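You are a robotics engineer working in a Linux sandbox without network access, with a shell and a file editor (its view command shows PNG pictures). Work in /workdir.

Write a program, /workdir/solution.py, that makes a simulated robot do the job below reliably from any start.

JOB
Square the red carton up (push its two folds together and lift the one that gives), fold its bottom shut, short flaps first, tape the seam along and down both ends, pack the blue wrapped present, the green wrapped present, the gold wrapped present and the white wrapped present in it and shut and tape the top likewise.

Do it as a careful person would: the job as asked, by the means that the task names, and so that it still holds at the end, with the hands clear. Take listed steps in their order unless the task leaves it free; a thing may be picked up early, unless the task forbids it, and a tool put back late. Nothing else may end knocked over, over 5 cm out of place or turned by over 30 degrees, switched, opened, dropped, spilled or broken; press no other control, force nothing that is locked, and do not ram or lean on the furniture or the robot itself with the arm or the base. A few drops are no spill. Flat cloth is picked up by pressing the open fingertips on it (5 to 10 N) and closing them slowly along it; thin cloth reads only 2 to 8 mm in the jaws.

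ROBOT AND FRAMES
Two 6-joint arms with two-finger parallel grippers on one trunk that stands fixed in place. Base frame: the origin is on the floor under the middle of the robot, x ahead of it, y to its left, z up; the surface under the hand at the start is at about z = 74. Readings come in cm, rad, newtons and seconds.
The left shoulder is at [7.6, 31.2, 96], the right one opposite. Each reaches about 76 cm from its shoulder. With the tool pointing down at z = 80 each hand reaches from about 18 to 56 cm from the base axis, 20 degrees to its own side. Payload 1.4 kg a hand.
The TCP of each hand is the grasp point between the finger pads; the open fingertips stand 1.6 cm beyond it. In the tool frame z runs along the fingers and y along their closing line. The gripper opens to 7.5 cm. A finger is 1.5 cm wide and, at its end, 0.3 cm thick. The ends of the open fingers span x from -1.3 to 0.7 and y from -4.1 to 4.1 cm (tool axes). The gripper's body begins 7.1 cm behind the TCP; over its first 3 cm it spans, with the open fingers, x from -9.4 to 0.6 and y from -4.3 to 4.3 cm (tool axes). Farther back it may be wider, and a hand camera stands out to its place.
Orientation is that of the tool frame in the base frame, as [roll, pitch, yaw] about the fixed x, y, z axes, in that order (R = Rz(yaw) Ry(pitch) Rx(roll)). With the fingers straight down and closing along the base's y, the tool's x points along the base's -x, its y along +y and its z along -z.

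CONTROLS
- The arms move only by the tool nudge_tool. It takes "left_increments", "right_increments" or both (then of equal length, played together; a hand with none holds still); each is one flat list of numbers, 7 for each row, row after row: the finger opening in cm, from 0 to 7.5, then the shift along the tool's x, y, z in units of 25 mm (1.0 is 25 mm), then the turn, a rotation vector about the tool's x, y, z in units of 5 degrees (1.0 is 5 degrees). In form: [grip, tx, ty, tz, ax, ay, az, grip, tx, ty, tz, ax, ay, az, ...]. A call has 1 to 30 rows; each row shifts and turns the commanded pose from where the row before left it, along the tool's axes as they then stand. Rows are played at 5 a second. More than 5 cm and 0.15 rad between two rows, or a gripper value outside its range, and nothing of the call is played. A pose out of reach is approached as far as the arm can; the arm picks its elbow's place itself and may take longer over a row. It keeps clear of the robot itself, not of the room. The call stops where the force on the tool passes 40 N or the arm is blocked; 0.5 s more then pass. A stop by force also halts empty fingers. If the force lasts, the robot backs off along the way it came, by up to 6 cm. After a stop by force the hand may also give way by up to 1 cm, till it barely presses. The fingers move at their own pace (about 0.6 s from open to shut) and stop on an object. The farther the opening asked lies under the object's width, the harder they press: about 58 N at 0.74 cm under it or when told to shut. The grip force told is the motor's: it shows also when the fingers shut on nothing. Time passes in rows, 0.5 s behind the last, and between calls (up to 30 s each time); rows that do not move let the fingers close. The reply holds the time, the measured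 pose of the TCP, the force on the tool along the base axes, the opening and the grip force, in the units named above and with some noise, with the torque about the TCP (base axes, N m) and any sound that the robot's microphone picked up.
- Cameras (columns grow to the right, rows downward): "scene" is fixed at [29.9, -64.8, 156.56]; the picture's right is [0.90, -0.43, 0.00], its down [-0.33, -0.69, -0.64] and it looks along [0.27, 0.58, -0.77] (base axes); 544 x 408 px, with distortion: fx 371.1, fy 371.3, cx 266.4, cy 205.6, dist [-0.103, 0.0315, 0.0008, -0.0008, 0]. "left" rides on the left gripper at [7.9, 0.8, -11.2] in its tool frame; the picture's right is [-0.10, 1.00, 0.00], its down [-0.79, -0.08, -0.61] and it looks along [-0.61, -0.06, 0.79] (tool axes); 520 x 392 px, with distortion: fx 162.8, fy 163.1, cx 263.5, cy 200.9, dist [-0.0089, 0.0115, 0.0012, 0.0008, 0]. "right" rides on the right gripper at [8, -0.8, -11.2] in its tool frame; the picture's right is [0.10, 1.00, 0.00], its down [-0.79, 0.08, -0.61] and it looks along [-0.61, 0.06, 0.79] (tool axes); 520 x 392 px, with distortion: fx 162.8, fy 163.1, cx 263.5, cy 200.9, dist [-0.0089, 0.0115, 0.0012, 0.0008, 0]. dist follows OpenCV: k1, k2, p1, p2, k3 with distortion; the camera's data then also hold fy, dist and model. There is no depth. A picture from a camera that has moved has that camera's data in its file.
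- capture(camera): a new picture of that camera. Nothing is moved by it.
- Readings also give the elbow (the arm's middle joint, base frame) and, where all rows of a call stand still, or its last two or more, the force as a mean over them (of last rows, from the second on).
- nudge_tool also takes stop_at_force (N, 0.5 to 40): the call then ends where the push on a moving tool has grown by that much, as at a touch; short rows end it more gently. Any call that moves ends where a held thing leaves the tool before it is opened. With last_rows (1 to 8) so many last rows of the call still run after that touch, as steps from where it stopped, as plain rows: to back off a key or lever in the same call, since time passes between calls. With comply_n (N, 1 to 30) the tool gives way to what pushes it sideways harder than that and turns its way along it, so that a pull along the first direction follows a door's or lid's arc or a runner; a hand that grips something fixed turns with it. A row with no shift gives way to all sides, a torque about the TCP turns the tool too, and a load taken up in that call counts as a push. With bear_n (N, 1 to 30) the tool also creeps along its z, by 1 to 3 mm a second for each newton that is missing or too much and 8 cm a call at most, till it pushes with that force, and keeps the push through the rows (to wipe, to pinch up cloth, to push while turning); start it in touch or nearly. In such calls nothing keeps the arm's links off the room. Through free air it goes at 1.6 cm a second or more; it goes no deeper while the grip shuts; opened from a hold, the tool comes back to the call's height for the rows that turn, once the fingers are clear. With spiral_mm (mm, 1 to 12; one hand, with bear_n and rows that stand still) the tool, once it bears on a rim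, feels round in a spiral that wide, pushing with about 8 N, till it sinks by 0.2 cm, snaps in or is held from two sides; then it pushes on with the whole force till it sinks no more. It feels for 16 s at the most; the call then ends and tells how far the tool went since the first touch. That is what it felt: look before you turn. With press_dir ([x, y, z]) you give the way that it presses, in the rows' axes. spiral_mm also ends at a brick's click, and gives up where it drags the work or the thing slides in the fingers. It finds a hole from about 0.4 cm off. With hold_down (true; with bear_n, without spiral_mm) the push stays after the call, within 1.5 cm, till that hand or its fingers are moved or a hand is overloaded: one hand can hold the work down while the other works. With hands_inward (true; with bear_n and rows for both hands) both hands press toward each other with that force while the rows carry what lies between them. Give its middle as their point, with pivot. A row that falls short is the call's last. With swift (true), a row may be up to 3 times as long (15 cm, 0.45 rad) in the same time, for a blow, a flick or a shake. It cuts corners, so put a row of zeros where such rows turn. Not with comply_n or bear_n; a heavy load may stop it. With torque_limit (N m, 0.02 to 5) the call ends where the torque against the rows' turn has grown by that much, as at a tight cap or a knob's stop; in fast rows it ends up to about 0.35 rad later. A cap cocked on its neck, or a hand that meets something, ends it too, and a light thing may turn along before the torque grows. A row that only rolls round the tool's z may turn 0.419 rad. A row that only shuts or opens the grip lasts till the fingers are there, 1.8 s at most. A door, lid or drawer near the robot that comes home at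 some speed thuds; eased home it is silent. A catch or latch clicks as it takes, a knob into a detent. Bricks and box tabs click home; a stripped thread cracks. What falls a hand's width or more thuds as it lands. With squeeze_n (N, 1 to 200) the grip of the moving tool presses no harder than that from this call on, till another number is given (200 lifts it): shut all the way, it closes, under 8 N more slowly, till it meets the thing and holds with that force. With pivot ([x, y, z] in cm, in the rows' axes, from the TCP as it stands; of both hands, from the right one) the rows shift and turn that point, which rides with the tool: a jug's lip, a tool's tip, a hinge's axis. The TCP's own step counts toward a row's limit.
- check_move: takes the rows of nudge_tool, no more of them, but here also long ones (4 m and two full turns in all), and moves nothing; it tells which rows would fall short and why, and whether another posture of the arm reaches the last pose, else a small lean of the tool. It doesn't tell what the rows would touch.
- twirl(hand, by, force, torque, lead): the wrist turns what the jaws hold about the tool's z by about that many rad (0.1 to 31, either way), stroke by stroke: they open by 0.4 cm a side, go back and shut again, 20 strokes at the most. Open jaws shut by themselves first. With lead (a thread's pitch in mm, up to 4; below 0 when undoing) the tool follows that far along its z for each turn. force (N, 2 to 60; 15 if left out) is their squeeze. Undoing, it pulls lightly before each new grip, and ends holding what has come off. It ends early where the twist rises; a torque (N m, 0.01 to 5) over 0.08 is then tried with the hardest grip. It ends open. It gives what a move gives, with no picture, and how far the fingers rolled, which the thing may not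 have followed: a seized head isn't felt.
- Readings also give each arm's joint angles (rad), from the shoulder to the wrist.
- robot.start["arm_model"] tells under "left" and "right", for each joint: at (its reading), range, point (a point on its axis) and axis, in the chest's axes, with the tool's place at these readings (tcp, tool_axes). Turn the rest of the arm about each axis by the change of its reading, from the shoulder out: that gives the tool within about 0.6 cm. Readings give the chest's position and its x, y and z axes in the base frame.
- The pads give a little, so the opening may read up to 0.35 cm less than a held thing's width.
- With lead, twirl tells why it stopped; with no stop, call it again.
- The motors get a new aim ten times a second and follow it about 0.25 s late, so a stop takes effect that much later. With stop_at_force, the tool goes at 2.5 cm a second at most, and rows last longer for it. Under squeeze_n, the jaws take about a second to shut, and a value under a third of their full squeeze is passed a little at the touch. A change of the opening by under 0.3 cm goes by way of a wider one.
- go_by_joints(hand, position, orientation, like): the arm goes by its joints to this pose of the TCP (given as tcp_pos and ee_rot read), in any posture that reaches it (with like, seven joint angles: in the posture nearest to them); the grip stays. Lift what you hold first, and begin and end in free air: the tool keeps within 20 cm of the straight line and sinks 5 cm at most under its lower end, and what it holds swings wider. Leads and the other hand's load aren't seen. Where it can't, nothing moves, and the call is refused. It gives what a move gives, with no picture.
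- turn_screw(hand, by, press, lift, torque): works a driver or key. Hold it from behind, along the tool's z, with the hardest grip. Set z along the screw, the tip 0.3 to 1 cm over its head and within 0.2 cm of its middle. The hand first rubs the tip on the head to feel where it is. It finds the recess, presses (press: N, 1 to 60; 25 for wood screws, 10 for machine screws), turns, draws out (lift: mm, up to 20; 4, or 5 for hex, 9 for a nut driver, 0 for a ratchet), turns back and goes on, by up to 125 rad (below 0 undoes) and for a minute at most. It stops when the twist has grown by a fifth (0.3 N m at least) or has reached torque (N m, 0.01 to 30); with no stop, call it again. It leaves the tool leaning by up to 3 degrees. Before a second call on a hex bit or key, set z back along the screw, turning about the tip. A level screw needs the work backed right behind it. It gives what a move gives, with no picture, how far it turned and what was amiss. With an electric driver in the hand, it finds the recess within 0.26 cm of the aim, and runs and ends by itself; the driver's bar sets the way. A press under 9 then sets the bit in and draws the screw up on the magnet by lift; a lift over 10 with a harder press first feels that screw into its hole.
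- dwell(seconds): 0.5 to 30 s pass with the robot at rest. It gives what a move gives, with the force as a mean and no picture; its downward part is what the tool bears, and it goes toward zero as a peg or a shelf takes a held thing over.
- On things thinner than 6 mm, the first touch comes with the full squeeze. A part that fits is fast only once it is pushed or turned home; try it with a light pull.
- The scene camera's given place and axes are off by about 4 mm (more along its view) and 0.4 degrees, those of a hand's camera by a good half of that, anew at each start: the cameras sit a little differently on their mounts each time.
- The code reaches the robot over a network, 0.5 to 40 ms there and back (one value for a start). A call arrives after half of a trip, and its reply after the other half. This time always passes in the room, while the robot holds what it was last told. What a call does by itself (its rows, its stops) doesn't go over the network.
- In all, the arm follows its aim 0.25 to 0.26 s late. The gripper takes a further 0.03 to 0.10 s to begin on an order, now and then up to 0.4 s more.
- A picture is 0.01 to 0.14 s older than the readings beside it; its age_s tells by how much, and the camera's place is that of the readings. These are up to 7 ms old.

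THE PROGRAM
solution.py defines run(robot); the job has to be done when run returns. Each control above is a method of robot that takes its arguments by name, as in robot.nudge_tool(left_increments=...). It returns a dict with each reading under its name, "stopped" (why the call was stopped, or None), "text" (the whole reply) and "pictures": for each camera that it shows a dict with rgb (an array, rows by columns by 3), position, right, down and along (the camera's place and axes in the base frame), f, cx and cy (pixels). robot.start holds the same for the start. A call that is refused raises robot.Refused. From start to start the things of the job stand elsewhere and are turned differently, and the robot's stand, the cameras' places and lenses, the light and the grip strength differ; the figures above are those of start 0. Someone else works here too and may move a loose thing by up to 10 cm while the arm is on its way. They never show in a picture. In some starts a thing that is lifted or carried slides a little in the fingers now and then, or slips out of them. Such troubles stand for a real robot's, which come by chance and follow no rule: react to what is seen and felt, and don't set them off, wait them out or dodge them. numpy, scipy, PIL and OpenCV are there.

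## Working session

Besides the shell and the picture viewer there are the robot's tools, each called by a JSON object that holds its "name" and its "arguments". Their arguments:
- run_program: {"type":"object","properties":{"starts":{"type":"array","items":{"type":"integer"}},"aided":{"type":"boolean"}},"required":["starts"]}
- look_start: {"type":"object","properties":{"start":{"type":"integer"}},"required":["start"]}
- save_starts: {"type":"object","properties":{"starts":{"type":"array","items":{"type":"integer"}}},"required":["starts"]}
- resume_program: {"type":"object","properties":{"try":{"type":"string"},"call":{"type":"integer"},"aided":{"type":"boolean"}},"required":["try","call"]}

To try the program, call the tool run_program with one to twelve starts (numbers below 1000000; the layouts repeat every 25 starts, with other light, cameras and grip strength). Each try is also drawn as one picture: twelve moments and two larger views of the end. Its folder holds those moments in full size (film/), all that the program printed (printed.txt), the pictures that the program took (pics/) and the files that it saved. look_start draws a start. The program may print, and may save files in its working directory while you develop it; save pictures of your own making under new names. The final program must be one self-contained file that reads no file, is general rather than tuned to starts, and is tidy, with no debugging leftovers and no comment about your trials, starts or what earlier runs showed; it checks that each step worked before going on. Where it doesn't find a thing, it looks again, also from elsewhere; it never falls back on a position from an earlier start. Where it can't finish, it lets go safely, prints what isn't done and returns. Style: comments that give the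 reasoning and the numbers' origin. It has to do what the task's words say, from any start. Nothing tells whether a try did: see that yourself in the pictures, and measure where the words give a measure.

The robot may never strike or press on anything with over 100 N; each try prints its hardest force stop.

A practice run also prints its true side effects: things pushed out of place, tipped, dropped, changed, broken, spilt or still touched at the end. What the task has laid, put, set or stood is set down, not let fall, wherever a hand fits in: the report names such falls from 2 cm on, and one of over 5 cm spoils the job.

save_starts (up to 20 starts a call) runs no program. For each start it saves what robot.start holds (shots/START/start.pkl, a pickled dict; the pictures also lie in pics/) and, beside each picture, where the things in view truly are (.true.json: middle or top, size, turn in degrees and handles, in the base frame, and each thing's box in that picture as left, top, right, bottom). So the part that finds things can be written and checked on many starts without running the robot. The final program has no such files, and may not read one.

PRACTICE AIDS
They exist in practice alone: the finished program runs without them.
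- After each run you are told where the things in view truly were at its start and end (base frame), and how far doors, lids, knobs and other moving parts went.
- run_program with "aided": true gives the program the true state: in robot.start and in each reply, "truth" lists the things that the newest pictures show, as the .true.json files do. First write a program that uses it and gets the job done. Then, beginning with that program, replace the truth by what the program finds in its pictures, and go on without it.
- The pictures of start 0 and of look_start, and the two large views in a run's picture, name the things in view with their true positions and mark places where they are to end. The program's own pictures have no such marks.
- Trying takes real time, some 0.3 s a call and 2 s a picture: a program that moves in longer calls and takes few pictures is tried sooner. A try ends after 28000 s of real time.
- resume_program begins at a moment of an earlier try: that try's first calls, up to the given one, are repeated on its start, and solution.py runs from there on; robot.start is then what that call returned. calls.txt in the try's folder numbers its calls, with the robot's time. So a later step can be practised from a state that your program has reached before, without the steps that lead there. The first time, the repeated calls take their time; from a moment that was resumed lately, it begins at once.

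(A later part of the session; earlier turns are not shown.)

```bash
cd /workdir; cat src/a_geom.py src/b_arm.py
```

```text
import contextlib
import itertools
from collections import namedtuple

import cv2
import numpy as np
from scipy.linalg import block_diag
from scipy.ndimage import generate_binary_structure, map_coordinates, minimum_filter
from scipy.spatial import cKDTree
from scipy.spatial.transform import Rotation

# Lengths are in cm, forces in N, angles in degrees unless they are joint angles.
X, Y, Z = np.eye(3)
O = np.zeros(3)


class Trouble(Exception):
    """A step did not work."""


# ---------------------------------------------------------------- geometry
# The helpers take arrays of angles too, so that many poses are judged at once.

def col(v):
    return np.asarray(v, float)[..., None]


def norm(v):
    return np.linalg.norm(v, axis=-1)


def unit(v):
    return np.asarray(v, float) / col(norm(v))


def cos(a):
    return np.cos(np.radians(a))


def sin(a):
    return np.sin(np.radians(a))


def az(a):
    """Level unit vector at this azimuth."""
    return X * col(cos(a)) + Y * col(sin(a))


def azimuth(v):
    return np.degrees(np.arctan2(v[..., 1], v[..., 0]))


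def wrap(a, period=360):
    return (a + period / 2) % period - period / 2


def mix(a, b, t):
    return a + (b - a) * np.clip(t, 0, 1)


def rot(axis, angle):
    v = np.asarray(axis) * col(np.radians(angle))
    return Rotation.from_rotvec(v.reshape(-1, 3)).as_matrix().reshape(v.shape + (3,))


def rotvec(R):
    return Rotation.from_matrix(R).as_rotvec(degrees=True)


def frame(z, x):
    """Tool axes with the fingers along z and the flat side turned towards x."""
    z, x = np.broadcast_arrays(unit(z), x)
    x = unit(x - z * col((x * z).sum(-1)))
    return np.stack([x, np.cross(z, x), z], -1)


def aim(heading, dip, roll=0):
    """Tool axes: fingers towards heading and dipping, flat side and camera below."""
    f, c, s = az(heading), col(cos(dip)), col(sin(dip))
    z, x = f * c - Z * s, -f * s - Z * c
    return frame(z, x * col(cos(roll)) + np.cross(z, x) * col(sin(roll)))


def grid(*axes):
    return np.array(list(itertools.product(*axes)), float)


class Box:
    def __init__(self, centre, axes, size):
        self.centre, self.axes, self.half = np.array(centre, float), axes, np.array(size, float) / 2

    def distance(self, points):
        """Negative inside."""
        d = abs((points - self.centre) @ self.axes) - self.half
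        return norm(np.maximum(d, 0)) + np.minimum(d.max(-1), 0)

    def corners(self):
        return self.centre + grid(*[(-1, 1)] * 3) * self.half @ self.axes.T


# ---------------------------------------------------------------- the arms
# Link lengths and joint ranges are those of the robot's arm model.
BASE_X, BASE_Y, BASE_Z, SHOULDER, UPPER, FORE, CRANK, WRIST = 6, 30, 96, 2, 26.4, 24.5, 6, 7.4
TCP = np.array([4.4, 0, 16.63])          # from the wrist's centre, in tool axes
RANGE = np.array([[-2.58, 3.02], [-1.54, 2.06], [.03, 3.05], [-1.536, 1.536], [.035, 3.107], [-2.06, 2.06]])
STIFFNESS = np.array([80, 80, 80, 10, 10, 10]) * 100.0   # N cm/rad, from the give under load
FRICTION = np.array([60, 60, 60, 7, 7, 7.0])             # N cm
TIP = np.array([0, 0, 1.6])
CAMERA = np.array([8, 0, -11.2])
OPEN = 7.5
# The robot's own plate, mast and arm bases, with the 1 cm that its controller keeps from them.
STAND = [Box(centre, np.eye(3), size) for centre, size in (
    ([4, 0, 83], [26, 92, 8]), ([-5, 0, 125], [7, 7, 80]), ([6, 30, 93], [10, 10, 14]), ([6, -30, 93], [10, 10, 14]))]

# Where the tool's working point shall be, the tool's axes, the opening, and the force to exert there.
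Aim = namedtuple('Aim', 'x R grip force', defaults=(None, None, None, O))


def inverse(side, p, R, zero=0):
    """Joint angles for a TCP pose, counted from zero, and how far (rad) they are from their limits."""
    x, z = R[..., 0], R[..., 2]
    w = p - R @ TCP - [BASE_X, side * BASE_Y, BASE_Z]
    psi = azimuth(w)
    out, left = az(psi), az(psi + 90)
    yaw = np.arcsin(np.clip((z * left).sum(-1), -1, 1))
    dip = np.arctan2(-z[..., 2], (z * out).sum(-1))
    under = -col(np.sin(dip)) * out - col(np.cos(dip)) * Z
    roll = np.arctan2((np.cross(under, x) * z).sum(-1), (under * x).sum(-1))
    a, h = (w * out).sum(-1) - SHOULDER - WRIST * np.cos(dip), w[..., 2] + WRIST * np.sin(dip)
    span, fore = np.hypot(a, h), np.hypot(FORE, CRANK)
    bend = np.arccos(np.clip((span ** 2 - UPPER ** 2 - fore ** 2) / (2 * UPPER * fore), -1, 1))
    lean = np.arctan2(a, h) - np.arctan2(fore * np.sin(bend), UPPER + fore * np.cos(bend))
    elbow = bend + np.arctan2(CRANK, FORE)
    q = np.stack([-side * np.radians(psi), lean, elbow, dip - lean - elbow + np.pi / 2,
                  np.pi / 2 + side * yaw, -side * roll], -1) - zero
    margin = np.minimum(q - RANGE[:, 0], RANGE[:, 1] - q).min(-1)
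    return q, np.minimum(margin, (UPPER + fore - span) / 10)


def forward(side, q):
    """TCP, tool axes, and a point on each joint's axis with that axis."""
    q = np.degrees(np.moveaxis(q, -1, 0))
    out, left = az(-side * q[0]), az(90 - side * q[0])

    def leaning(a):
        return out * col(sin(a)) + Z * col(cos(a))

    base = 0 * out + [BASE_X, side * BASE_Y, BASE_Z]
    shoulder = base + SHOULDER * out
    elbow = shoulder + UPPER * leaning(q[1])
    pitch = elbow + FORE * leaning(q[1] + q[2]) + CRANK * leaning(q[1] + q[2] - 90)
    ahead, over = leaning(q[1:4].sum(0)), leaning(q[1:4].sum(0) - 90)
    wrist = pitch + WRIST * ahead
    z = ahead * col(sin(q[4])) - side * left * col(cos(q[4]))
    R = frame(z, -over * col(cos(q[5])) + side * np.cross(z, over) * col(sin(q[5])))
    return (wrist + R @ TCP, R, np.stack([base, shoulder, elbow, pitch, wrist, wrist], -2),
            np.stack([0 * z - side * Z, left, left, left, side * over, -side * z], -2))


def hand_balls(gap):
    """The gripper as balls (x, y, z, radius) in tool axes."""
    h = gap / 2
    finger = [(.1, h + .15, 1.1, .55), (-.3, h + .4, -.6, 1), (-.6, h + 1, -3.6, 1.3), (-4.2, h + 1, -2.9, 1.3),
              (-8, h + 1.1, -5.5, 1.4), (-1, 2.7, -8.4, 1.8), (-7.8, 2.7, -8.4, 1.8)]
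    body = [(-4.4, 0, -10, 3.6), (-4.4, 0, -13.5, 3.6), (-4.4, 0, -17, 4), (3.5, 0, -12, 1.2), (8.6, 0, -11.8, 2)]
    return np.array([(x, s * y, z, r) for x, y, z, r in finger for s in (1, -1)] + body)


class Arm:
    def __init__(self, bot, name, side):
        self.bot, self.name, self.side = bot, name, side
        self.at = TIP                     # the working point, in tool axes
        self.carry()
        self.taken = None                 # the name of what it holds, and the hand's pose as it took that
        self.grip = min(OPEN, self.gap())
        self.zero, self.offset = np.zeros(6), O      # how far the joints and the arm's base are off their readings
        self.rest()

    def gap(self):
        return self.bot.state[self.name + '_finger_gap']

    def reading(self):
        state = self.bot.state
        return (np.array(state[self.name + '_tcp_pos'], float),
                Rotation.from_euler('xyz', state[self.name + '_ee_rot']).as_matrix())

    def bearing(self, p):
        return azimuth(p - [BASE_X, self.side * BASE_Y, 0])

    def angles(self, p, R):
        """What the joints read at a true pose, and their margin."""
        return inverse(self.side, p - self.offset, R, self.zero)

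    def true(self, q):
        p, R = forward(self.side, q + self.zero)[:2]
        return p + self.offset, R

    def pose(self):
        return self.true(inverse(self.side, *self.reading())[0])

    def correct(self, zero, offset):
        """Takes on the errors that pictures have shown. The hand stays where it is."""
        q = self.angles(self.p, self.R)[0]
        self.zero, self.offset = zero, offset
        self.p, self.R = self.true(q)

    def rest(self, loaded=True):
        """Takes the command anew from the measured pose. In free air it leads that by what the load bends the joints."""
        q = inverse(self.side, *self.reading())[0]
        self.command, self.force = forward(self.side, q + loaded * self.weight_torque(q) / STIFFNESS)[:2], O
        self.p, self.R = self.pose()
        self.lost = False                 # set by a stop, which leaves the command in doubt

    def point(self):
        p, R = self.pose()
        return p + R @ self.at

    def aimed(self):
        return self.p + self.R @ self.at

    def joints(self):
        return inverse(self.side, self.p, self.R)[0]

    def levers(self, q, at):
        p, R, points, axes = forward(self.side, q)
        return np.cross(axes, (p + R @ at)[..., None, :] - points)

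    def weight_torque(self, q):
        return self.levers(q, self.load[1]) @ Z * self.load[0]

    def pushing(self):
        """The force that the working point exerts, from how far the soft joints lag (good to 1 N)."""
        q = inverse(self.side, *self.reading())[0]
        torque = (inverse(self.side, *self.command)[0] - q) * STIFFNESS - self.weight_torque(q)
        return np.linalg.lstsq(self.levers(q, self.at) / col(FRICTION), torque / FRICTION, rcond=None)[0]

    def balls(self, q, gap):
        """Centres and radii of balls that cover the arm, the hand and what it holds."""
        p, R, points, axes = forward(self.side, q)
        hand = np.vstack([hand_balls(gap), self.held])
        shoulder, elbow, pitch, wrist = (points[..., i, :] for i in (1, 2, 3, 4))
        over = self.side * axes[..., 4, :]
        crank = 4.5 * unit(np.cross(pitch - elbow, axes[..., 2, :]))
        links = [(wrist + 5.8 * over, 4), (pitch, 4.6), (elbow, 5.5), (mix(shoulder, elbow, .6), 4.5)]
        links += [(mix(elbow + crank, pitch, t), 4) for t in (.1, .33, .55, .78)]
        centres = np.concatenate([p[..., None, :] + hand[:, :3] @ np.swapaxes(R, -1, -2),
                                  np.stack([c for c, _ in links], -2)], -2)
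        return centres, np.r_[hand[:, 3], [r for _, r in links]]

    def row(self, p, R, grip, force):
        """One row. The joints are springs, so the command leads the aim by what force and load bend them."""
        q, margin = self.angles(p, R)
        x = p + R @ self.at
        for _ in range(20):
            if q[3] > RANGE[3, 1]:        # high up the wrist cannot point as steeply, so the hand leans
                R = rot(az(self.bearing(p) + 90), -1.5) @ R
                p = x - R @ self.at
                q, margin = self.angles(p, R)
        if margin < -.15:
            raise Trouble('the %s hand cannot reach %s' % (self.name, p.round()))
        lead = (self.levers(q, self.at) @ force + self.weight_torque(q)) / STIFFNESS
        p1, R1 = forward(self.side, np.clip(q + lead, RANGE[:, 0] + .01, RANGE[:, 1] - .01))[:2]
        p0, R0 = self.command
        shift, turn = R0.T @ (p1 - p0), rotvec(R0.T @ R1)
        allowed = 1 / max(1, norm(shift) / 4.9, norm(turn) / 8.5)
        shift, turn = shift * allowed, turn * allowed
        self.command = p0 + R0 @ shift, R0 @ rot(turn, 1)
        self.p, self.R, self.grip, self.force = p, R, grip, force
        return [float(v) for v in (grip, *shift / 2.5, *turn / 5)]

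    def move(self, x=None, R=None, grip=None, force=O, step=3., **options):
        return self.bot.move({self: [Aim(x, R, grip, force)]}, step, **options)

    def carry(self, balls=(), load=(0, O)):
        """Notes what the hand holds, in tool axes: balls that cover it, and its weight with the place of that."""
        self.held, self.load = np.reshape(balls, (-1, 4)), load

    def shift(self, by, **options):
        return self.move(self.aimed() + by, **options)


class Bot:
    """Both arms, and the things that they have to keep clear of."""

    def __init__(self, robot):
        self.robot, self.state = robot, robot.start
        self.left, self.right = Arm(self, 'left', 1), Arm(self, 'right', -1)
        self.table = 74.
        self.things, self.heard = {}, ''
        self.random = np.random.default_rng(0)
        self.variety = 0                  # how much chance counts in a choice, so that what has failed is not just repeated

    def other(self, arm):
        return self.right if arm is self.left else self.left

    def play(self, steps, **options):
        """Plays (TCP, axes, opening, force) steps. Tells whether they ran to their end."""
        for k in range(0, len(next(iter(steps.values()))), 30):
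            rows = {arm.name + '_increments': [v for step in own[k:k + 30] for v in arm.row(*step)]
                    for arm, own in steps.items()}
            self.state = self.robot.nudge_tool(**rows, **options)
            self.heard += ''.join(line for line in self.state['text'].splitlines() if line.startswith('heard'))
            stopped = self.state['stopped'] or 'out of reach' in self.state['text']
            if stopped:
                for arm in steps:
                    arm.rest(loaded=not self.state['stopped'])
                self.left.lost = self.right.lost = True
            for arm in steps:
                if arm.taken and arm.gap() < 1:
                    raise Trouble('the %s has slipped from the hand' % called(arm.taken[0]))
            if stopped:
                return False
        return True

    def wait(self, seconds):
        self.state = {**self.state, **self.robot.dwell(seconds=seconds)}

    def move(self, aims, step=3., **options):
        """Straight lines through the aims, with the hands in time; step is the way per row."""
        steps = {arm: [(arm.p, arm.R, arm.grip, arm.force)] for arm in aims}
        for leg in zip(*aims.values()):
            ends, count = [], 1
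            for arm, goal in zip(aims, leg):
                p0, R0, grip0, force0 = steps[arm][-1]
                x0 = p0 + R0 @ arm.at
                x, R, grip, force = (old if new is None else new
                                     for old, new in zip((x0, R0, grip0, force0), Aim(*goal)))
                turn = rotvec(R0.T @ R)
                count = max(count, norm(x - x0) / step, norm(x - R @ arm.at - p0) / step,
                            norm(turn) / min(7, 3.5 * step), norm(force - force0) / (2.5 * step))
                ends.append((arm, x0, x, R0, turn, grip, force0, force))
            for t in np.linspace(0, 1, int(np.ceil(count)) + 1)[1:]:
                for arm, x0, x, R0, turn, grip, force0, force in ends:
                    R = R0 @ rot(turn, t)
                    steps[arm].append((mix(x0, x, t) - R @ arm.at, R, grip, mix(force0, force, t)))
        return self.play({arm: own[1:] for arm, own in steps.items()}, **options)

    def boxes(self, ignore=()):
        return [box for name, boxes in self.things.items() if name not in ignore for box in boxes]

    def clearance(self, arm, q, gap, ignore=()):
        """The least distance of the arm from the table, the things and the other arm."""
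        centres, radii = arm.balls(q, gap)
        free = centres[..., 2] - self.table
        for box in self.boxes(ignore) + STAND:
            free = np.minimum(free, box.distance(centres))
        if 'arm' not in ignore:
            other = self.other(arm)
            for centre, radius in zip(*other.balls(other.joints(), other.grip)):
                free = np.minimum(free, norm(centres - centre) - radius - .7)     # the controller's own margin
        return (free - radii).min(-1)

    def apart(self, left_poses, right_poses, gap):
        """The least distance between the arms as they go through these poses together."""
        (a, ra), (b, rb) = (arm.balls(np.array([inverse(arm.side, x - R @ arm.at, R)[0] for x, R in poses]), gap)
                            for arm, poses in ((self.left, left_poses), (self.right, right_poses)))
        return (norm(a[:, :, None] - b[:, None]) - col(ra) - rb).min()

    def route(self, arm, goal, gap, least):
        """Joint angles of a free way, straight or else by one or two other postures, and the room that it keeps."""
        start = arm.joints()
        ends = self.clearance(arm, np.array([start, goal]), gap)
        t = np.linspace(0, 1, 17)[:, None]

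        def slack(a, b, room):
            # Close to its ends the way may be as tight as they are.
            q = a[..., None, :] + (b - a)[..., None, :] * t
            wanted = np.minimum(ends[0] - .3 + 2 * room * norm(q - start), ends[1] - .3 + 2 * room * norm(q - goal))
            return (self.clearance(arm, q, gap) - np.minimum(room, wanted)).min(-1)

        if slack(start, goal, 3) >= 0:
            return [start, goal], 3
        # First tried are the hand drawn back or lifted from either end, then postures at random.
        p, R = forward(arm.side, np.array([start, goal]))[:2]
        off = grid((0, 5, 10), (0, 5, 10, 16), (0, 8))[:, None]
        p = p + off[..., 1:2] * Z - off[..., :1] * R[..., 2] + off[..., 2:] * arm.side * Y
        drawn = inverse(arm.side, p, np.broadcast_to(R, p.shape + (3,)))[0].reshape(-1, 6)
        # 3 cm cover the lag of an arm at full speed.
        for count, spread, room in ((0, 0, 3), (300, .25, 3), (0, 0, 1.3), (400, .3, 1.3), (600, .6, 1.3), (600, .4, .5)):
            if room < least:
                break
            via = np.vstack([drawn, mix(start, goal, self.random.random((count, 1))) + self.random.normal(0, spread, (count, 6))])
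            via = via[((via > RANGE[:, 0] + [0, 0, .7, .1, .1, .1]) & (via < RANGE[:, 1] - [0, 0, .3, .1, .1, .1])).all(1)]
            via = via[(norm(inverse(arm.side, *forward(arm.side, via)[:2])[0] - via) < .01) & (self.clearance(arm, via, gap) > room)]
            first, last = via[slack(start, via, room) >= 0], via[slack(via, goal, room) >= 0]
            pairs = [(a, b) for a in first for b in last]
            pairs.sort(key=lambda ab: norm(ab[0] - start) + 1.2 * norm(ab[1] - ab[0]) + norm(goal - ab[1]))
            for a, b in pairs[:60]:
                if slack(a, b, room) >= 0:
                    return [start, a, b, goal], room
        raise Trouble('no free way for the %s hand' % arm.name)

    def travel(self, arm, x, R, grip=None, least=0):
        """Takes the working point to x through free air, keeping at least this room on the way."""
        grip = arm.grip if grip is None else grip
        goal = inverse(arm.side, x - R @ arm.at, R)[0]
        if arm.angles(x - R @ arm.at, R)[1] < -.08:
            raise Trouble('the %s hand cannot reach %s' % (arm.name, np.round(x)))
        for _ in range(2):
            if arm.lost:
                arm.rest()
            way, room = self.route(arm, goal, max(grip, arm.gap()), least)
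            steps = []
            for a, b in zip(way, way[1:]):
                p, R = forward(arm.side, mix(a, b, col(np.linspace(0, 1, 11))))[:2]
                count = 10 * max(norm(np.diff(p, axis=0)).max() / (.8 + room), abs(b - a)[3:].sum() / 1.6,
                                 norm(rotvec(R[1:] @ np.swapaxes(R[:-1], 1, 2))).max() / 7.3)
                steps += [(*forward(arm.side, mix(a, b, t))[:2], grip, O)
                          for t in np.linspace(0, 1, int(count) + 2)[1:]]
            if self.play({arm: steps}):
                return
        raise Trouble('the %s hand was stopped on its way' % arm.name)

    def rate(self, arm, poses, gap, ignore=(), room=2.):
        """Rates many ways at once: 1 where all poses keep 0.25 rad from the joints' limits and this room, 0 at none."""
        score = 1.
        for x, R, _, force in (Aim(*pose) for pose in poses):
            p, R = np.broadcast_arrays(col(x - R @ arm.at), R)
            score = np.minimum(score, arm.angles(p[..., 0], R)[1] / .25)
            alive = score > -.5
            q = inverse(arm.side, p[alive, :, 0], R[alive])[0]
            # An arm counts as blocked once a joint gives way by 10.5 degrees.
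            give = np.degrees(abs(arm.levers(q, arm.at) @ force) / STIFFNESS).max(-1)
            score[alive] = np.minimum(score[alive], np.minimum(self.clearance(arm, q, gap, ignore) / room, (10.5 - give) / 2))
        return score

    def choose(self, arm, options, poses, gap, ignore=(), cost=0, room=2.):
        """The best of the options. poses(*option) lists points and axes; it is first called with all at once."""
        score = self.rate(arm, poses(*options.T), gap, ignore, room)
        best = np.argmax(score - cost + self.variety * self.random.random(len(score)))
        if score[best] < -.3:
            raise Trouble('no room or reach for the %s hand' % arm.name)
        return options[best]
```

```bash
cd /workdir; cat src/c_see.py
```

```text
# ---------------------------------------------------------------- seeing

# Tints against the table (see View): in the room's light, and in the warmer, dimmer light that the wood throws back;
# then how far from the range between the two a pixel still counts for the colour.
COLOURS = dict(table=((0, 0, -.03), (0, -.01, -.04), .2), red=((.85, .23, 0), (.85, -.05, -.13), .5),
               blue=((-.22, .85, -.17), (-.05, .45, -.27), .4), green=((-.6, .08, -.13), (-.3, -.15, -.32), .32),
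               gold=((-.03, -.25, .06), (.06, -.45, -.06), .24), white=((-.16, .29, .09), (-.1, .22, -.03), .22),
               steel=((-.6, .8, -.1), (-.55, .7, -.13), .45), orange=((.22, -.4, -.05), (.23, -.45, -.07), .32))


class View:
    """A picture without its lens distortion, and the camera that took it."""

    def __init__(self, picture, pivot=None):
        self.arm = None
        self.focal = np.array([picture['f'], picture.get('fy', picture['f'])])
        self.middle = np.array([picture['cx'], picture['cy']])
        K = np.array([[self.focal[0], 0, self.middle[0]], [0, self.focal[1], self.middle[1]], [0, 0, 1]])
        dist = np.array(picture.get('dist', np.zeros(5)), float)
        rgb = np.ascontiguousarray(picture['rgb'])
        self.rgb = cv2.undistort(rgb, K, dist).astype(np.float32)
        self.open = cv2.undistort(np.full(rgb.shape[:2], 255, np.uint8), K, dist) == 255
        self.place = np.array(picture['position'], float)
        self.axes = np.column_stack([picture[k] for k in ('right', 'down', 'along')])
        # The camera is off its reading by a shift and a turn about the pivot, and these depend on the robot's errors.
        self.pivot = self.place if pivot is None else pivot
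        self.error, self.depends = np.zeros(6), None
        # Colours as log ratios to green, which shade does not change.
        logs = np.log(cv2.GaussianBlur(self.rgb, (0, 0), .7) + 2)
        self.red, self.blue, self.light = logs[..., 0] - logs[..., 1], logs[..., 2] - logs[..., 1], np.exp(logs.max(-1))
        # The bright wood of the table is the reference against colour cast and exposure.
        colour = np.stack([self.red, self.blue, .3 * logs.max(-1)], -1)
        wood = colour[self.open & (abs(self.red - .25) < .15) & (abs(self.blue + .45) < .15) & (self.light > 100)]
        self.tint = colour - (np.median(wood, 0) if len(wood) > 2000 else [.25, -.45, 1.52])

    def camera(self, error=None):
        error = self.error if error is None else error
        turn = rot(error[3:], 1)
        return self.pivot + error[:3] + turn @ (self.place - self.pivot), turn @ self.axes

    def project(self, points, error=None):
        place, axes = self.camera(error)
        local = (points - place) @ axes
        return self.middle + self.focal * local[..., :2] / np.maximum(local[..., 2:], 1e-3)

    def rays(self, pixels):
        flat = (pixels - self.middle) / self.focal
        return np.concatenate([flat, np.ones_like(flat[..., :1])], -1) @ self.camera()[1].T

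    def on_level(self, pixels, z):
        place, rays = self.camera()[0], self.rays(pixels)
        return place + rays * (z - place[2]) / np.minimum(rays[..., 2:], -1e-3)

    def read(self, image, pixels):
        """The image at these pixels; zero outside."""
        u, v = np.moveaxis(np.clip(pixels + 1.5, 0, np.array(image.shape[1::-1]) + 1).astype(int), -1, 0)
        return np.pad(image, [(1, 1)] * 2 + [(0, 0)] * (image.ndim - 2))[v, u]

    def cover(self, centres, radii):
        """Leaves out what these balls may hide."""
        place = self.camera()[0]
        small = np.moveaxis(np.mgrid[:self.open.shape[0]:4, :self.open.shape[1]:4][::-1], 0, -1) + 1.5
        way = norm(centres - place)
        hidden = (unit(self.rays(small)) @ (centres - place).T > np.sqrt(np.maximum(way ** 2 - radii ** 2, 0))).any(-1)
        self.open &= ~np.kron(hidden, np.ones((4, 4), bool))[:self.open.shape[0], :self.open.shape[1]]

    def hide(self, points, by=2):
        """Leaves out the convex hull of these points."""
        place, axes = self.camera()
        if ((points - place) @ axes[:, 2]).min() > .5:
            hull = cv2.convexHull(self.project(points).round().astype(np.int32))
            self.open &= ~grow(cv2.fillConvexPoly(np.zeros(self.open.shape, np.uint8), hull, 1), by)

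    def likeness(self, name):
        """From 1 at this colour down to -1 well away from it; 0 where the view is not open."""
        lit, shaded, radius = COLOURS[name]
        off, way = self.tint - lit, np.subtract(shaded, lit)
        return np.clip(2 - 2 * norm(off - way * col(np.clip(off @ way / (way @ way), 0, 1))) / radius, -1, 1) * self.open

    def carton_mask(self, bridge=0):
        """Red, without ribbons and the small pictures on the leaflet. Parts hang together across gaps of twice bridge pixels."""
        red = grow(shrink(self.red > .8, 1), 1)
        labels = cv2.connectedComponents(grow(red, bridge).astype(np.uint8))[1] * red
        areas = np.r_[0, np.bincount(labels.ravel())[1:]]
        return (areas > .12 * areas.max())[labels]

    def border(self, mask):
        """Points on the border of a mask, set onto the steepest change of colour, with their outward normals."""
        v, u = np.nonzero(mask & ~shrink(mask, 1) & shrink(self.open, 3))
        soft = cv2.GaussianBlur(mask.astype(np.float32), (0, 0), 1.8)
        normals = -unit(np.stack([np.gradient(soft, axis=a)[v, u] for a in (1, 0)], -1) + 1e-9)
        steps = np.arange(-2, 4.1, .5)
        line = np.stack([u, v], -1)[:, None] + normals[:, None] * col(steps)
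        colours = np.stack([map_coordinates(self.rgb[..., c], line.T[::-1], order=1, mode='nearest').T for c in range(3)], -1)
        change = norm(np.diff(colours, axis=1)) ** 3 + 1e-9
        return line[:, 0] + normals * col(change @ (steps[:-1] + 2.25) / change.sum(1)), normals


def shrink(mask, by):
    return cv2.erode(mask.astype(np.uint8), np.ones((2 * by + 1,) * 2), borderValue=0) > 0


def grow(mask, by):
    return cv2.dilate(mask.astype(np.uint8), np.ones((2 * by + 1,) * 2)) > 0


def hits(solid, origin, rays):
    """Which rays meet a solid: boxes given as centres, axes and half sizes."""
    centres, axes, half = solid
    start, way = np.einsum('bi,bij->bj', origin - centres, axes), np.einsum('ni,bij->nbj', rays, axes) + 1e-12
    near, far = (-start - np.sign(way) * half) / way, (-start + np.sign(way) * half) / way
    return (np.maximum(near.max(-1), 0) < far.min(-1)).any(-1)


def edge_marks(solid, spacing):
    """Marks along the boxes' edges: which box, where in it (-1 to 1), and along which of its axes."""
    marks = []
    for box, half in enumerate(solid[2]):
        for axis in np.nonzero(half > .5)[0]:
            count = int(2 * half[axis] / spacing) + 1
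            marks += [(box, *np.roll([(2 * k + 1) / count - 1, a, b], axis), axis)
                      for k in range(count) for a in (-1, 1) for b in (-1, 1)]
    marks = np.array(marks)
    return marks[:, 0].astype(int), marks[:, 1:4], marks[:, 4].astype(int)


def marked(solid, box, where):
    return solid[0][box] + np.einsum('nij,nj->ni', solid[1][box], where * solid[2][box])


def outline(view, solid, marks):
    """The marks that lie on the solid's outline in open parts of the picture, with their outward normals."""
    box, where, axis = marks
    points, place = marked(solid, box, where), view.camera()[0]
    pixels = view.project(points)
    seen = np.nonzero(view.read(view.open, pixels))[0]
    along = view.project(points + .05 * solid[1][box, :, axis])[seen] - pixels[seen]
    normals = unit(along[:, ::-1] * [1, -1] + 1e-12)
    sides = [hits(solid, place, view.rays(pixels[seen] + s * normals)) for s in (-.4, .4)]
    edge = sides[0] != sides[1]
    seen, normals = seen[edge], (normals * col(2. * sides[0] - 1))[edge]
    # Narrow slits between the boards do not show.
    wide = ~hits(solid, place, view.rays(pixels[seen] + 4 * normals))
    return seen[wide], normals[wide]


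def fit(shape, guess, doubt, views, borders, errors, spacing=1.2, reach=14):
    """Fits the outline of shape(numbers), and the cameras' errors, to borders in the pictures.

    errors: what is known of the latter, as mean and covariance.
    Returns the numbers, the share of the outline that has found a border, and the errors anew.
    """
    guess, doubt = np.array(guess, float), np.array(doubt, float)
    free = np.nonzero(doubt)[0]
    numbers, marks = guess.copy(), edge_marks(shape(guess), spacing)
    trust = block_diag(np.diag(1 / doubt[free]), np.linalg.inv(np.linalg.cholesky(errors[1])))
    before = np.r_[guess[free], errors[0]]
    now = before.copy()
    # A border that runs across the outline counts as 40 pixels away.
    trees = [cKDTree(np.c_[points, 28 * normals]) for points, normals in borders]
    for scale in np.r_[np.geomspace(reach, 1.5, 9), 1.5, 1.5]:
        solid = shape(numbers)
        varied = [shape(numbers + .02 * np.eye(len(guess))[k]) for k in free]
        rows, misses, found, shown = [trust], [trust @ (before - now)], 0, 0
        for k, (view, (points, _), tree) in enumerate(zip(views, borders, trees)):
            view.error = now[len(free) + 6 * k:][:6]
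            on, normals = outline(view, solid, marks)
            shown += len(on)
            if len(on) == 0 or len(points) == 0:
                continue
            box, where = marks[0][on], marks[1][on]
            spots = marked(solid, box, where)
            pixels = view.project(spots)
            gap = points[tree.query(np.c_[pixels, 28 * normals])[1]] - pixels
            moved = np.tile(pixels, (len(now), 1, 1))
            for j, other in enumerate(varied):
                moved[j] = view.project(marked(other, box, where))
            for j in range(6):
                moved[len(free) + 6 * k + j] = view.project(spots, view.error + .02 * np.eye(6)[j])
            # The cut edges are not red, so from close by the border may be a board's thickness off.
            coarse = np.maximum(BOARD * view.focal[0] / norm(spots - view.place) / 2.5, 1)
            # Neighbouring marks err alike, so each is trusted less than it is sharp.
            weight = 1 / (1 + (norm(gap) / (1.5 * np.maximum(scale, 1.5 * coarse))) ** 2) / (2 * scale ** .5 * coarse)
            rows.append(((moved - pixels) * normals).sum(-1).T / .02 * col(weight))
            misses.append((gap * normals).sum(-1) * weight)
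            found += (norm(gap) < 2.5 * coarse).sum()
        rows = np.vstack(rows)
        covariance = np.linalg.inv(rows.T @ rows)
        now = now + covariance @ rows.T @ np.concatenate(misses)
        numbers[free] = now[:len(free)]
    # A guess that puts the outline out of sight gets no credit for it.
    return numbers, found / (shown + 10), (now[len(free):], covariance[len(free):, len(free):])


def patch(middle, first, second, colour, spacing=.7):
    """Marks (place, normal, colour, area) on a rectangle with these half sides; it faces first x second."""
    counts = [int(2 * norm(side) / spacing) + 1 for side in (first, second)]
    spots = grid(*[(2 * np.arange(n) + 1) / n - 1 for n in counts]) @ [first, second] + middle
    facing = np.cross(first, second)
    return [(*spot, *unit(facing), list(COLOURS).index(colour), 4 * norm(facing) / len(spots)) for spot in spots]


def locate(views, marks, poses, table):
    """The pose (x, y, yaw) on the table, near one of those given, at which coloured marks suit the pictures best."""
    marks = np.random.default_rng(0).permutation(np.array(marks))
    used, colour = np.unique(marks[:, 6].astype(int), return_inverse=True)
    sharp = [np.stack([view.likeness(list(COLOURS)[k]) for k in used], -1).astype(np.float32) for view in views]
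    soft = [cv2.GaussianBlur(likeness, (0, 0), 1.2).reshape(likeness.shape) for likeness in sharp]

    def scores(poses, maps, some=slice(None)):
        turns, total = np.swapaxes(rot(Z, poses[:, 2]), 1, 2), 0
        points = marks[some, :3] @ turns + np.c_[poses[:, :2], np.full(len(poses), table)][:, None]
        for view, likeness in zip(views, maps):
            # A mark counts by the area that it shows to the camera.
            shown = np.maximum(((marks[some, 3:6] @ turns) * unit(view.camera()[0] - points)).sum(-1), 0) * marks[some, 7]
            found = np.take_along_axis(view.read(likeness, view.project(points)), colour[some][None, :, None], -1)
            kinds = np.eye(len(used))[colour[some]]
            sums, areas = (shown * found[..., 0]) @ kinds, shown @ kinds + 1e-9
            # One colour alone is not enough: much in the room is plain white.
            total += sums.sum(-1) / areas.sum(-1) + .5 * np.minimum((sums / areas).min(-1) + .3, 0)
        return total / len(views)

    poses = poses[np.argsort(-scores(poses, soft, slice(48)))[:600]]
    for step, keep in ((.5, 12), (.3, 6), (.15, 3), (.08, 1)):
        best = poses[np.argsort(-scores(poses, soft))[:keep]]
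        poses = (best[:, None] + step * grid(*[(-1, 0, 1)] * 2, (-10, -5, 0, 5, 10))).reshape(-1, 3)
    final = scores(poses, sharp)
    return poses[final.argmax()], final.max()


def table_edge(views, inner, outwards):
    """How far the table goes on from a row of points on it: to the first change of tint all along the row, or out of sight."""
    ways, change, seen = np.arange(0, 30, .25), 0, 0
    for view in views:
        pixels = view.project(inner + col(ways)[:, None] * outwards)
        tints, known = view.read(view.tint, pixels), view.read(view.open, pixels)
        known = known[4:] & known[:-4]
        # The grain changes the tint by about 0.05, the edge by over 0.15 even against a wooden floor.
        change += (np.minimum(norm(tints[4:] - tints[:-4]) / .15, 1) * known).sum(1)
        seen += known.sum(1)
    share = change / (seen + 8)
    first = np.argmax(share > .68)
    return ways[2 + first + share[first:first + 5].argmax()] if share.max() > .68 else ways[np.argmin(seen > 8)]


# ---------------------------------------------------------------- the things
# Size, wrapping and ribbon, in the order in which the job names them.
PRESENTS = dict(blue=((11.5, 5.2, 3.8), 'gold'), green=((8.5, 5.5, 4), 'red'),
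                gold=((7, 5, 3.4), 'blue'), white=((7.5, 5.4, 4), 'red'))
RIBBON = .9
LYING = np.eye(3), rot(X, 90), rot(Y, 90)     # flat, on a side, on an end
LEAFLET = np.array([19.3, 42, 26.5])     # it stands like a tent, with its ridge over the middle
# The gun from the middle of its handle: x towards the roller, y towards the roll, z across.
ROLL, ROLLER, GUN_HALF = np.array([12.4, 2.45, 0]), np.array([23.4, -3.3, 0]), 2.9
HANDLE, HUB = np.array([6, 1.05, 1.0]), 3.65


def called(name):
    return name + ' present' if name in PRESENTS else name


def present_marks(name, stance):
    size, ribbon = PRESENTS[name]
    a, b, c = np.diag(size) / 2 @ stance.T
    centre, marks = abs(a + b + c) * Z, []
    # The ribbon crosses on the two broad faces and runs over the middle of the others. It is thin, so it counts double.
    for out, u, v in ((c, a, b), (-c, -a, b), (a, b, c), (-a, -b, c), (b, -a, c), (-b, a, c)):
        middle, du, dv = centre + out, unit(u) * RIBBON / 2, unit(v) * RIBBON / 2 * (v is b)
        if middle[2] > 1:
            marks += 2 * (patch(middle, du, v, ribbon, 1) + (patch(middle, u, dv, ribbon, 1) if v is b else []))
            for i, j in grid((-1, 1), (-1, 1)):
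                marks += patch(middle + i * (u + du) / 2 + j * (v + dv) / 2, (u - du) / 2, (v - dv) / 2, name, .9)
    return marks


def gun_marks(up):
    """The gun lies with its roll up (1), or after a fall with its grey plate up (-1). That hides most of the roll."""
    top, mirror = 2 * GUN_HALF * Z, np.array([1, up, 1])
    handle = patch(Z * (GUN_HALF + HANDLE[2] - .6 * (up < 0)) + X * up, X * HANDLE[0] * (.8 + .2 * up), Y * HANDLE[1], 'steel', 1)
    middle = patch(ROLL + top, 2.6 * X, 2.6 * Y, 'steel', 1) if up > 0 else patch(top + 11 * X - .4 * Y, 5 * X, 2.6 * Y, 'white', 1.4)
    rim = [(ROLL + top + 4.6 * az(a)) * mirror for a in (range(0, 360, 20) if up > 0 else range(30, 151, 10))]
    return 2 * handle + middle + [mark for spot in rim for mark in patch(spot, .6 * X, .6 * Y, 'orange', 2)]


def leaflet_marks():
    """The white margin along its lower edge, the reddest pictures above that, and table before and beside it."""
    up, half = unit(LEAFLET * [.5, 0, 1]), LEAFLET[1] / 2 * Y
    return (patch(1.2 * up, up, half, 'white', 1) + patch(-.9 * X, .8 * X, half, 'table', 1)
            + [m for y in (-5.3, -15.8) for m in patch(7.3 * up + y * Y, 2.2 * up, 2.8 * Y, 'red', 1) * 2]
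            + [m for s in (1, -1) for m in patch(s * (half + 1.5 * Y) + .5 * X, .5 * X, 1.5 * Y, 'table', 1) * 4])


# ---------------------------------------------------------------- the carton
# Inner half length and width, half heights of the long and the short walls, flap and board, as on the carton.
LONG, SHORT, WALLS, FLAP, BOARD = 11., 8., (5.05, 4.7), 8., .35
STANDING, ON_LONG_WALL, ON_SHORT_WALL = np.eye(3), rot(X, 90), rot(Y, 90)


def carton_solid(numbers, stance, table):
    """The twelve boards. numbers: x, y, yaw, the angle between the walls, four upper and four lower flaps.

    The walls and flaps go round from the long one at -y by way of the short one at +x.
    """
    corners = col([-1, 1, 1, -1]) * LONG * X + col([-1, -1, 1, 1]) * SHORT * az(numbers[3])
    along = unit(np.roll(corners, -1, 0) - corners)
    out, length, height = np.cross(along, Z), np.tile([LONG, SHORT], 2), np.tile(WALLS, 2)
    middle = corners + along * col(length) + out * BOARD / 2
    centres, ups = [middle], [np.tile(Z, (4, 1))]
    for end, angles in ((Z, numbers[4:8]), (-Z, numbers[8:12])):
        ups.append(end * col(cos(angles)) - out * col(sin(angles)))
        centres.append(middle + end * col(height) + ups[-1] * FLAP / 2)
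    ups, along = np.vstack(ups), np.tile(along, (3, 1))
    turn = rot(Z, numbers[2]) @ stance
    centres, axes = np.vstack(centres) @ turn.T, turn @ np.stack([along, np.cross(ups, along), ups], -1)
    half = np.c_[np.r_[length, length - .25, length - .25], [BOARD / 2] * 12, np.r_[height, [FLAP / 2] * 8]]
    lowest = (centres[:, 2] - (abs(axes[:, 2]) * half).sum(-1)).min()
    return centres + [numbers[0], numbers[1], table - lowest], axes, half


class Carton:
    def __init__(self, numbers, stance, table):
        self.numbers, self.stance, self.table = np.array(numbers, float), stance, table
        self.solid = carton_solid(self.numbers, stance, table)
        self.centre, self.yaw, self.rack = self.solid[0][:4].mean(0), self.numbers[2], self.numbers[3]
        self.upper, self.axes = self.numbers[4:8], rot(Z, self.yaw) @ stance
        self.rim = self.centre + WALLS[0] * Z

    def changed(self, pose=None, rack=None, upper=None, lower=None, stance=None):
        numbers = self.numbers.copy()
        for where, new in ((slice(0, 3), pose), (3, rack), (slice(4, 8), upper), (slice(8, 12), lower)):
            if new is not None:
                numbers[where] = new
        return Carton(numbers, self.stance if stance is None else stance, self.table)

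    def at(self, along=0, across=0, above=0):
        """A point from the middle of the standing carton's rim: along the seam, to its left, and upwards."""
        return self.rim + az(self.yaw) * col(along) + az(self.yaw + 90) * col(across) + Z * col(above)

    def boards(self):
        return [Box(centre, axes, 2 * half) for centre, axes, half in zip(*self.solid)]

    def bounds(self):
        corners = (np.vstack([board.corners() for board in self.boards()]) - self.centre) @ self.axes
        return Box(self.centre + self.axes @ (corners.min(0) + corners.max(0)) / 2, self.axes, np.ptp(corners, axis=0))
```

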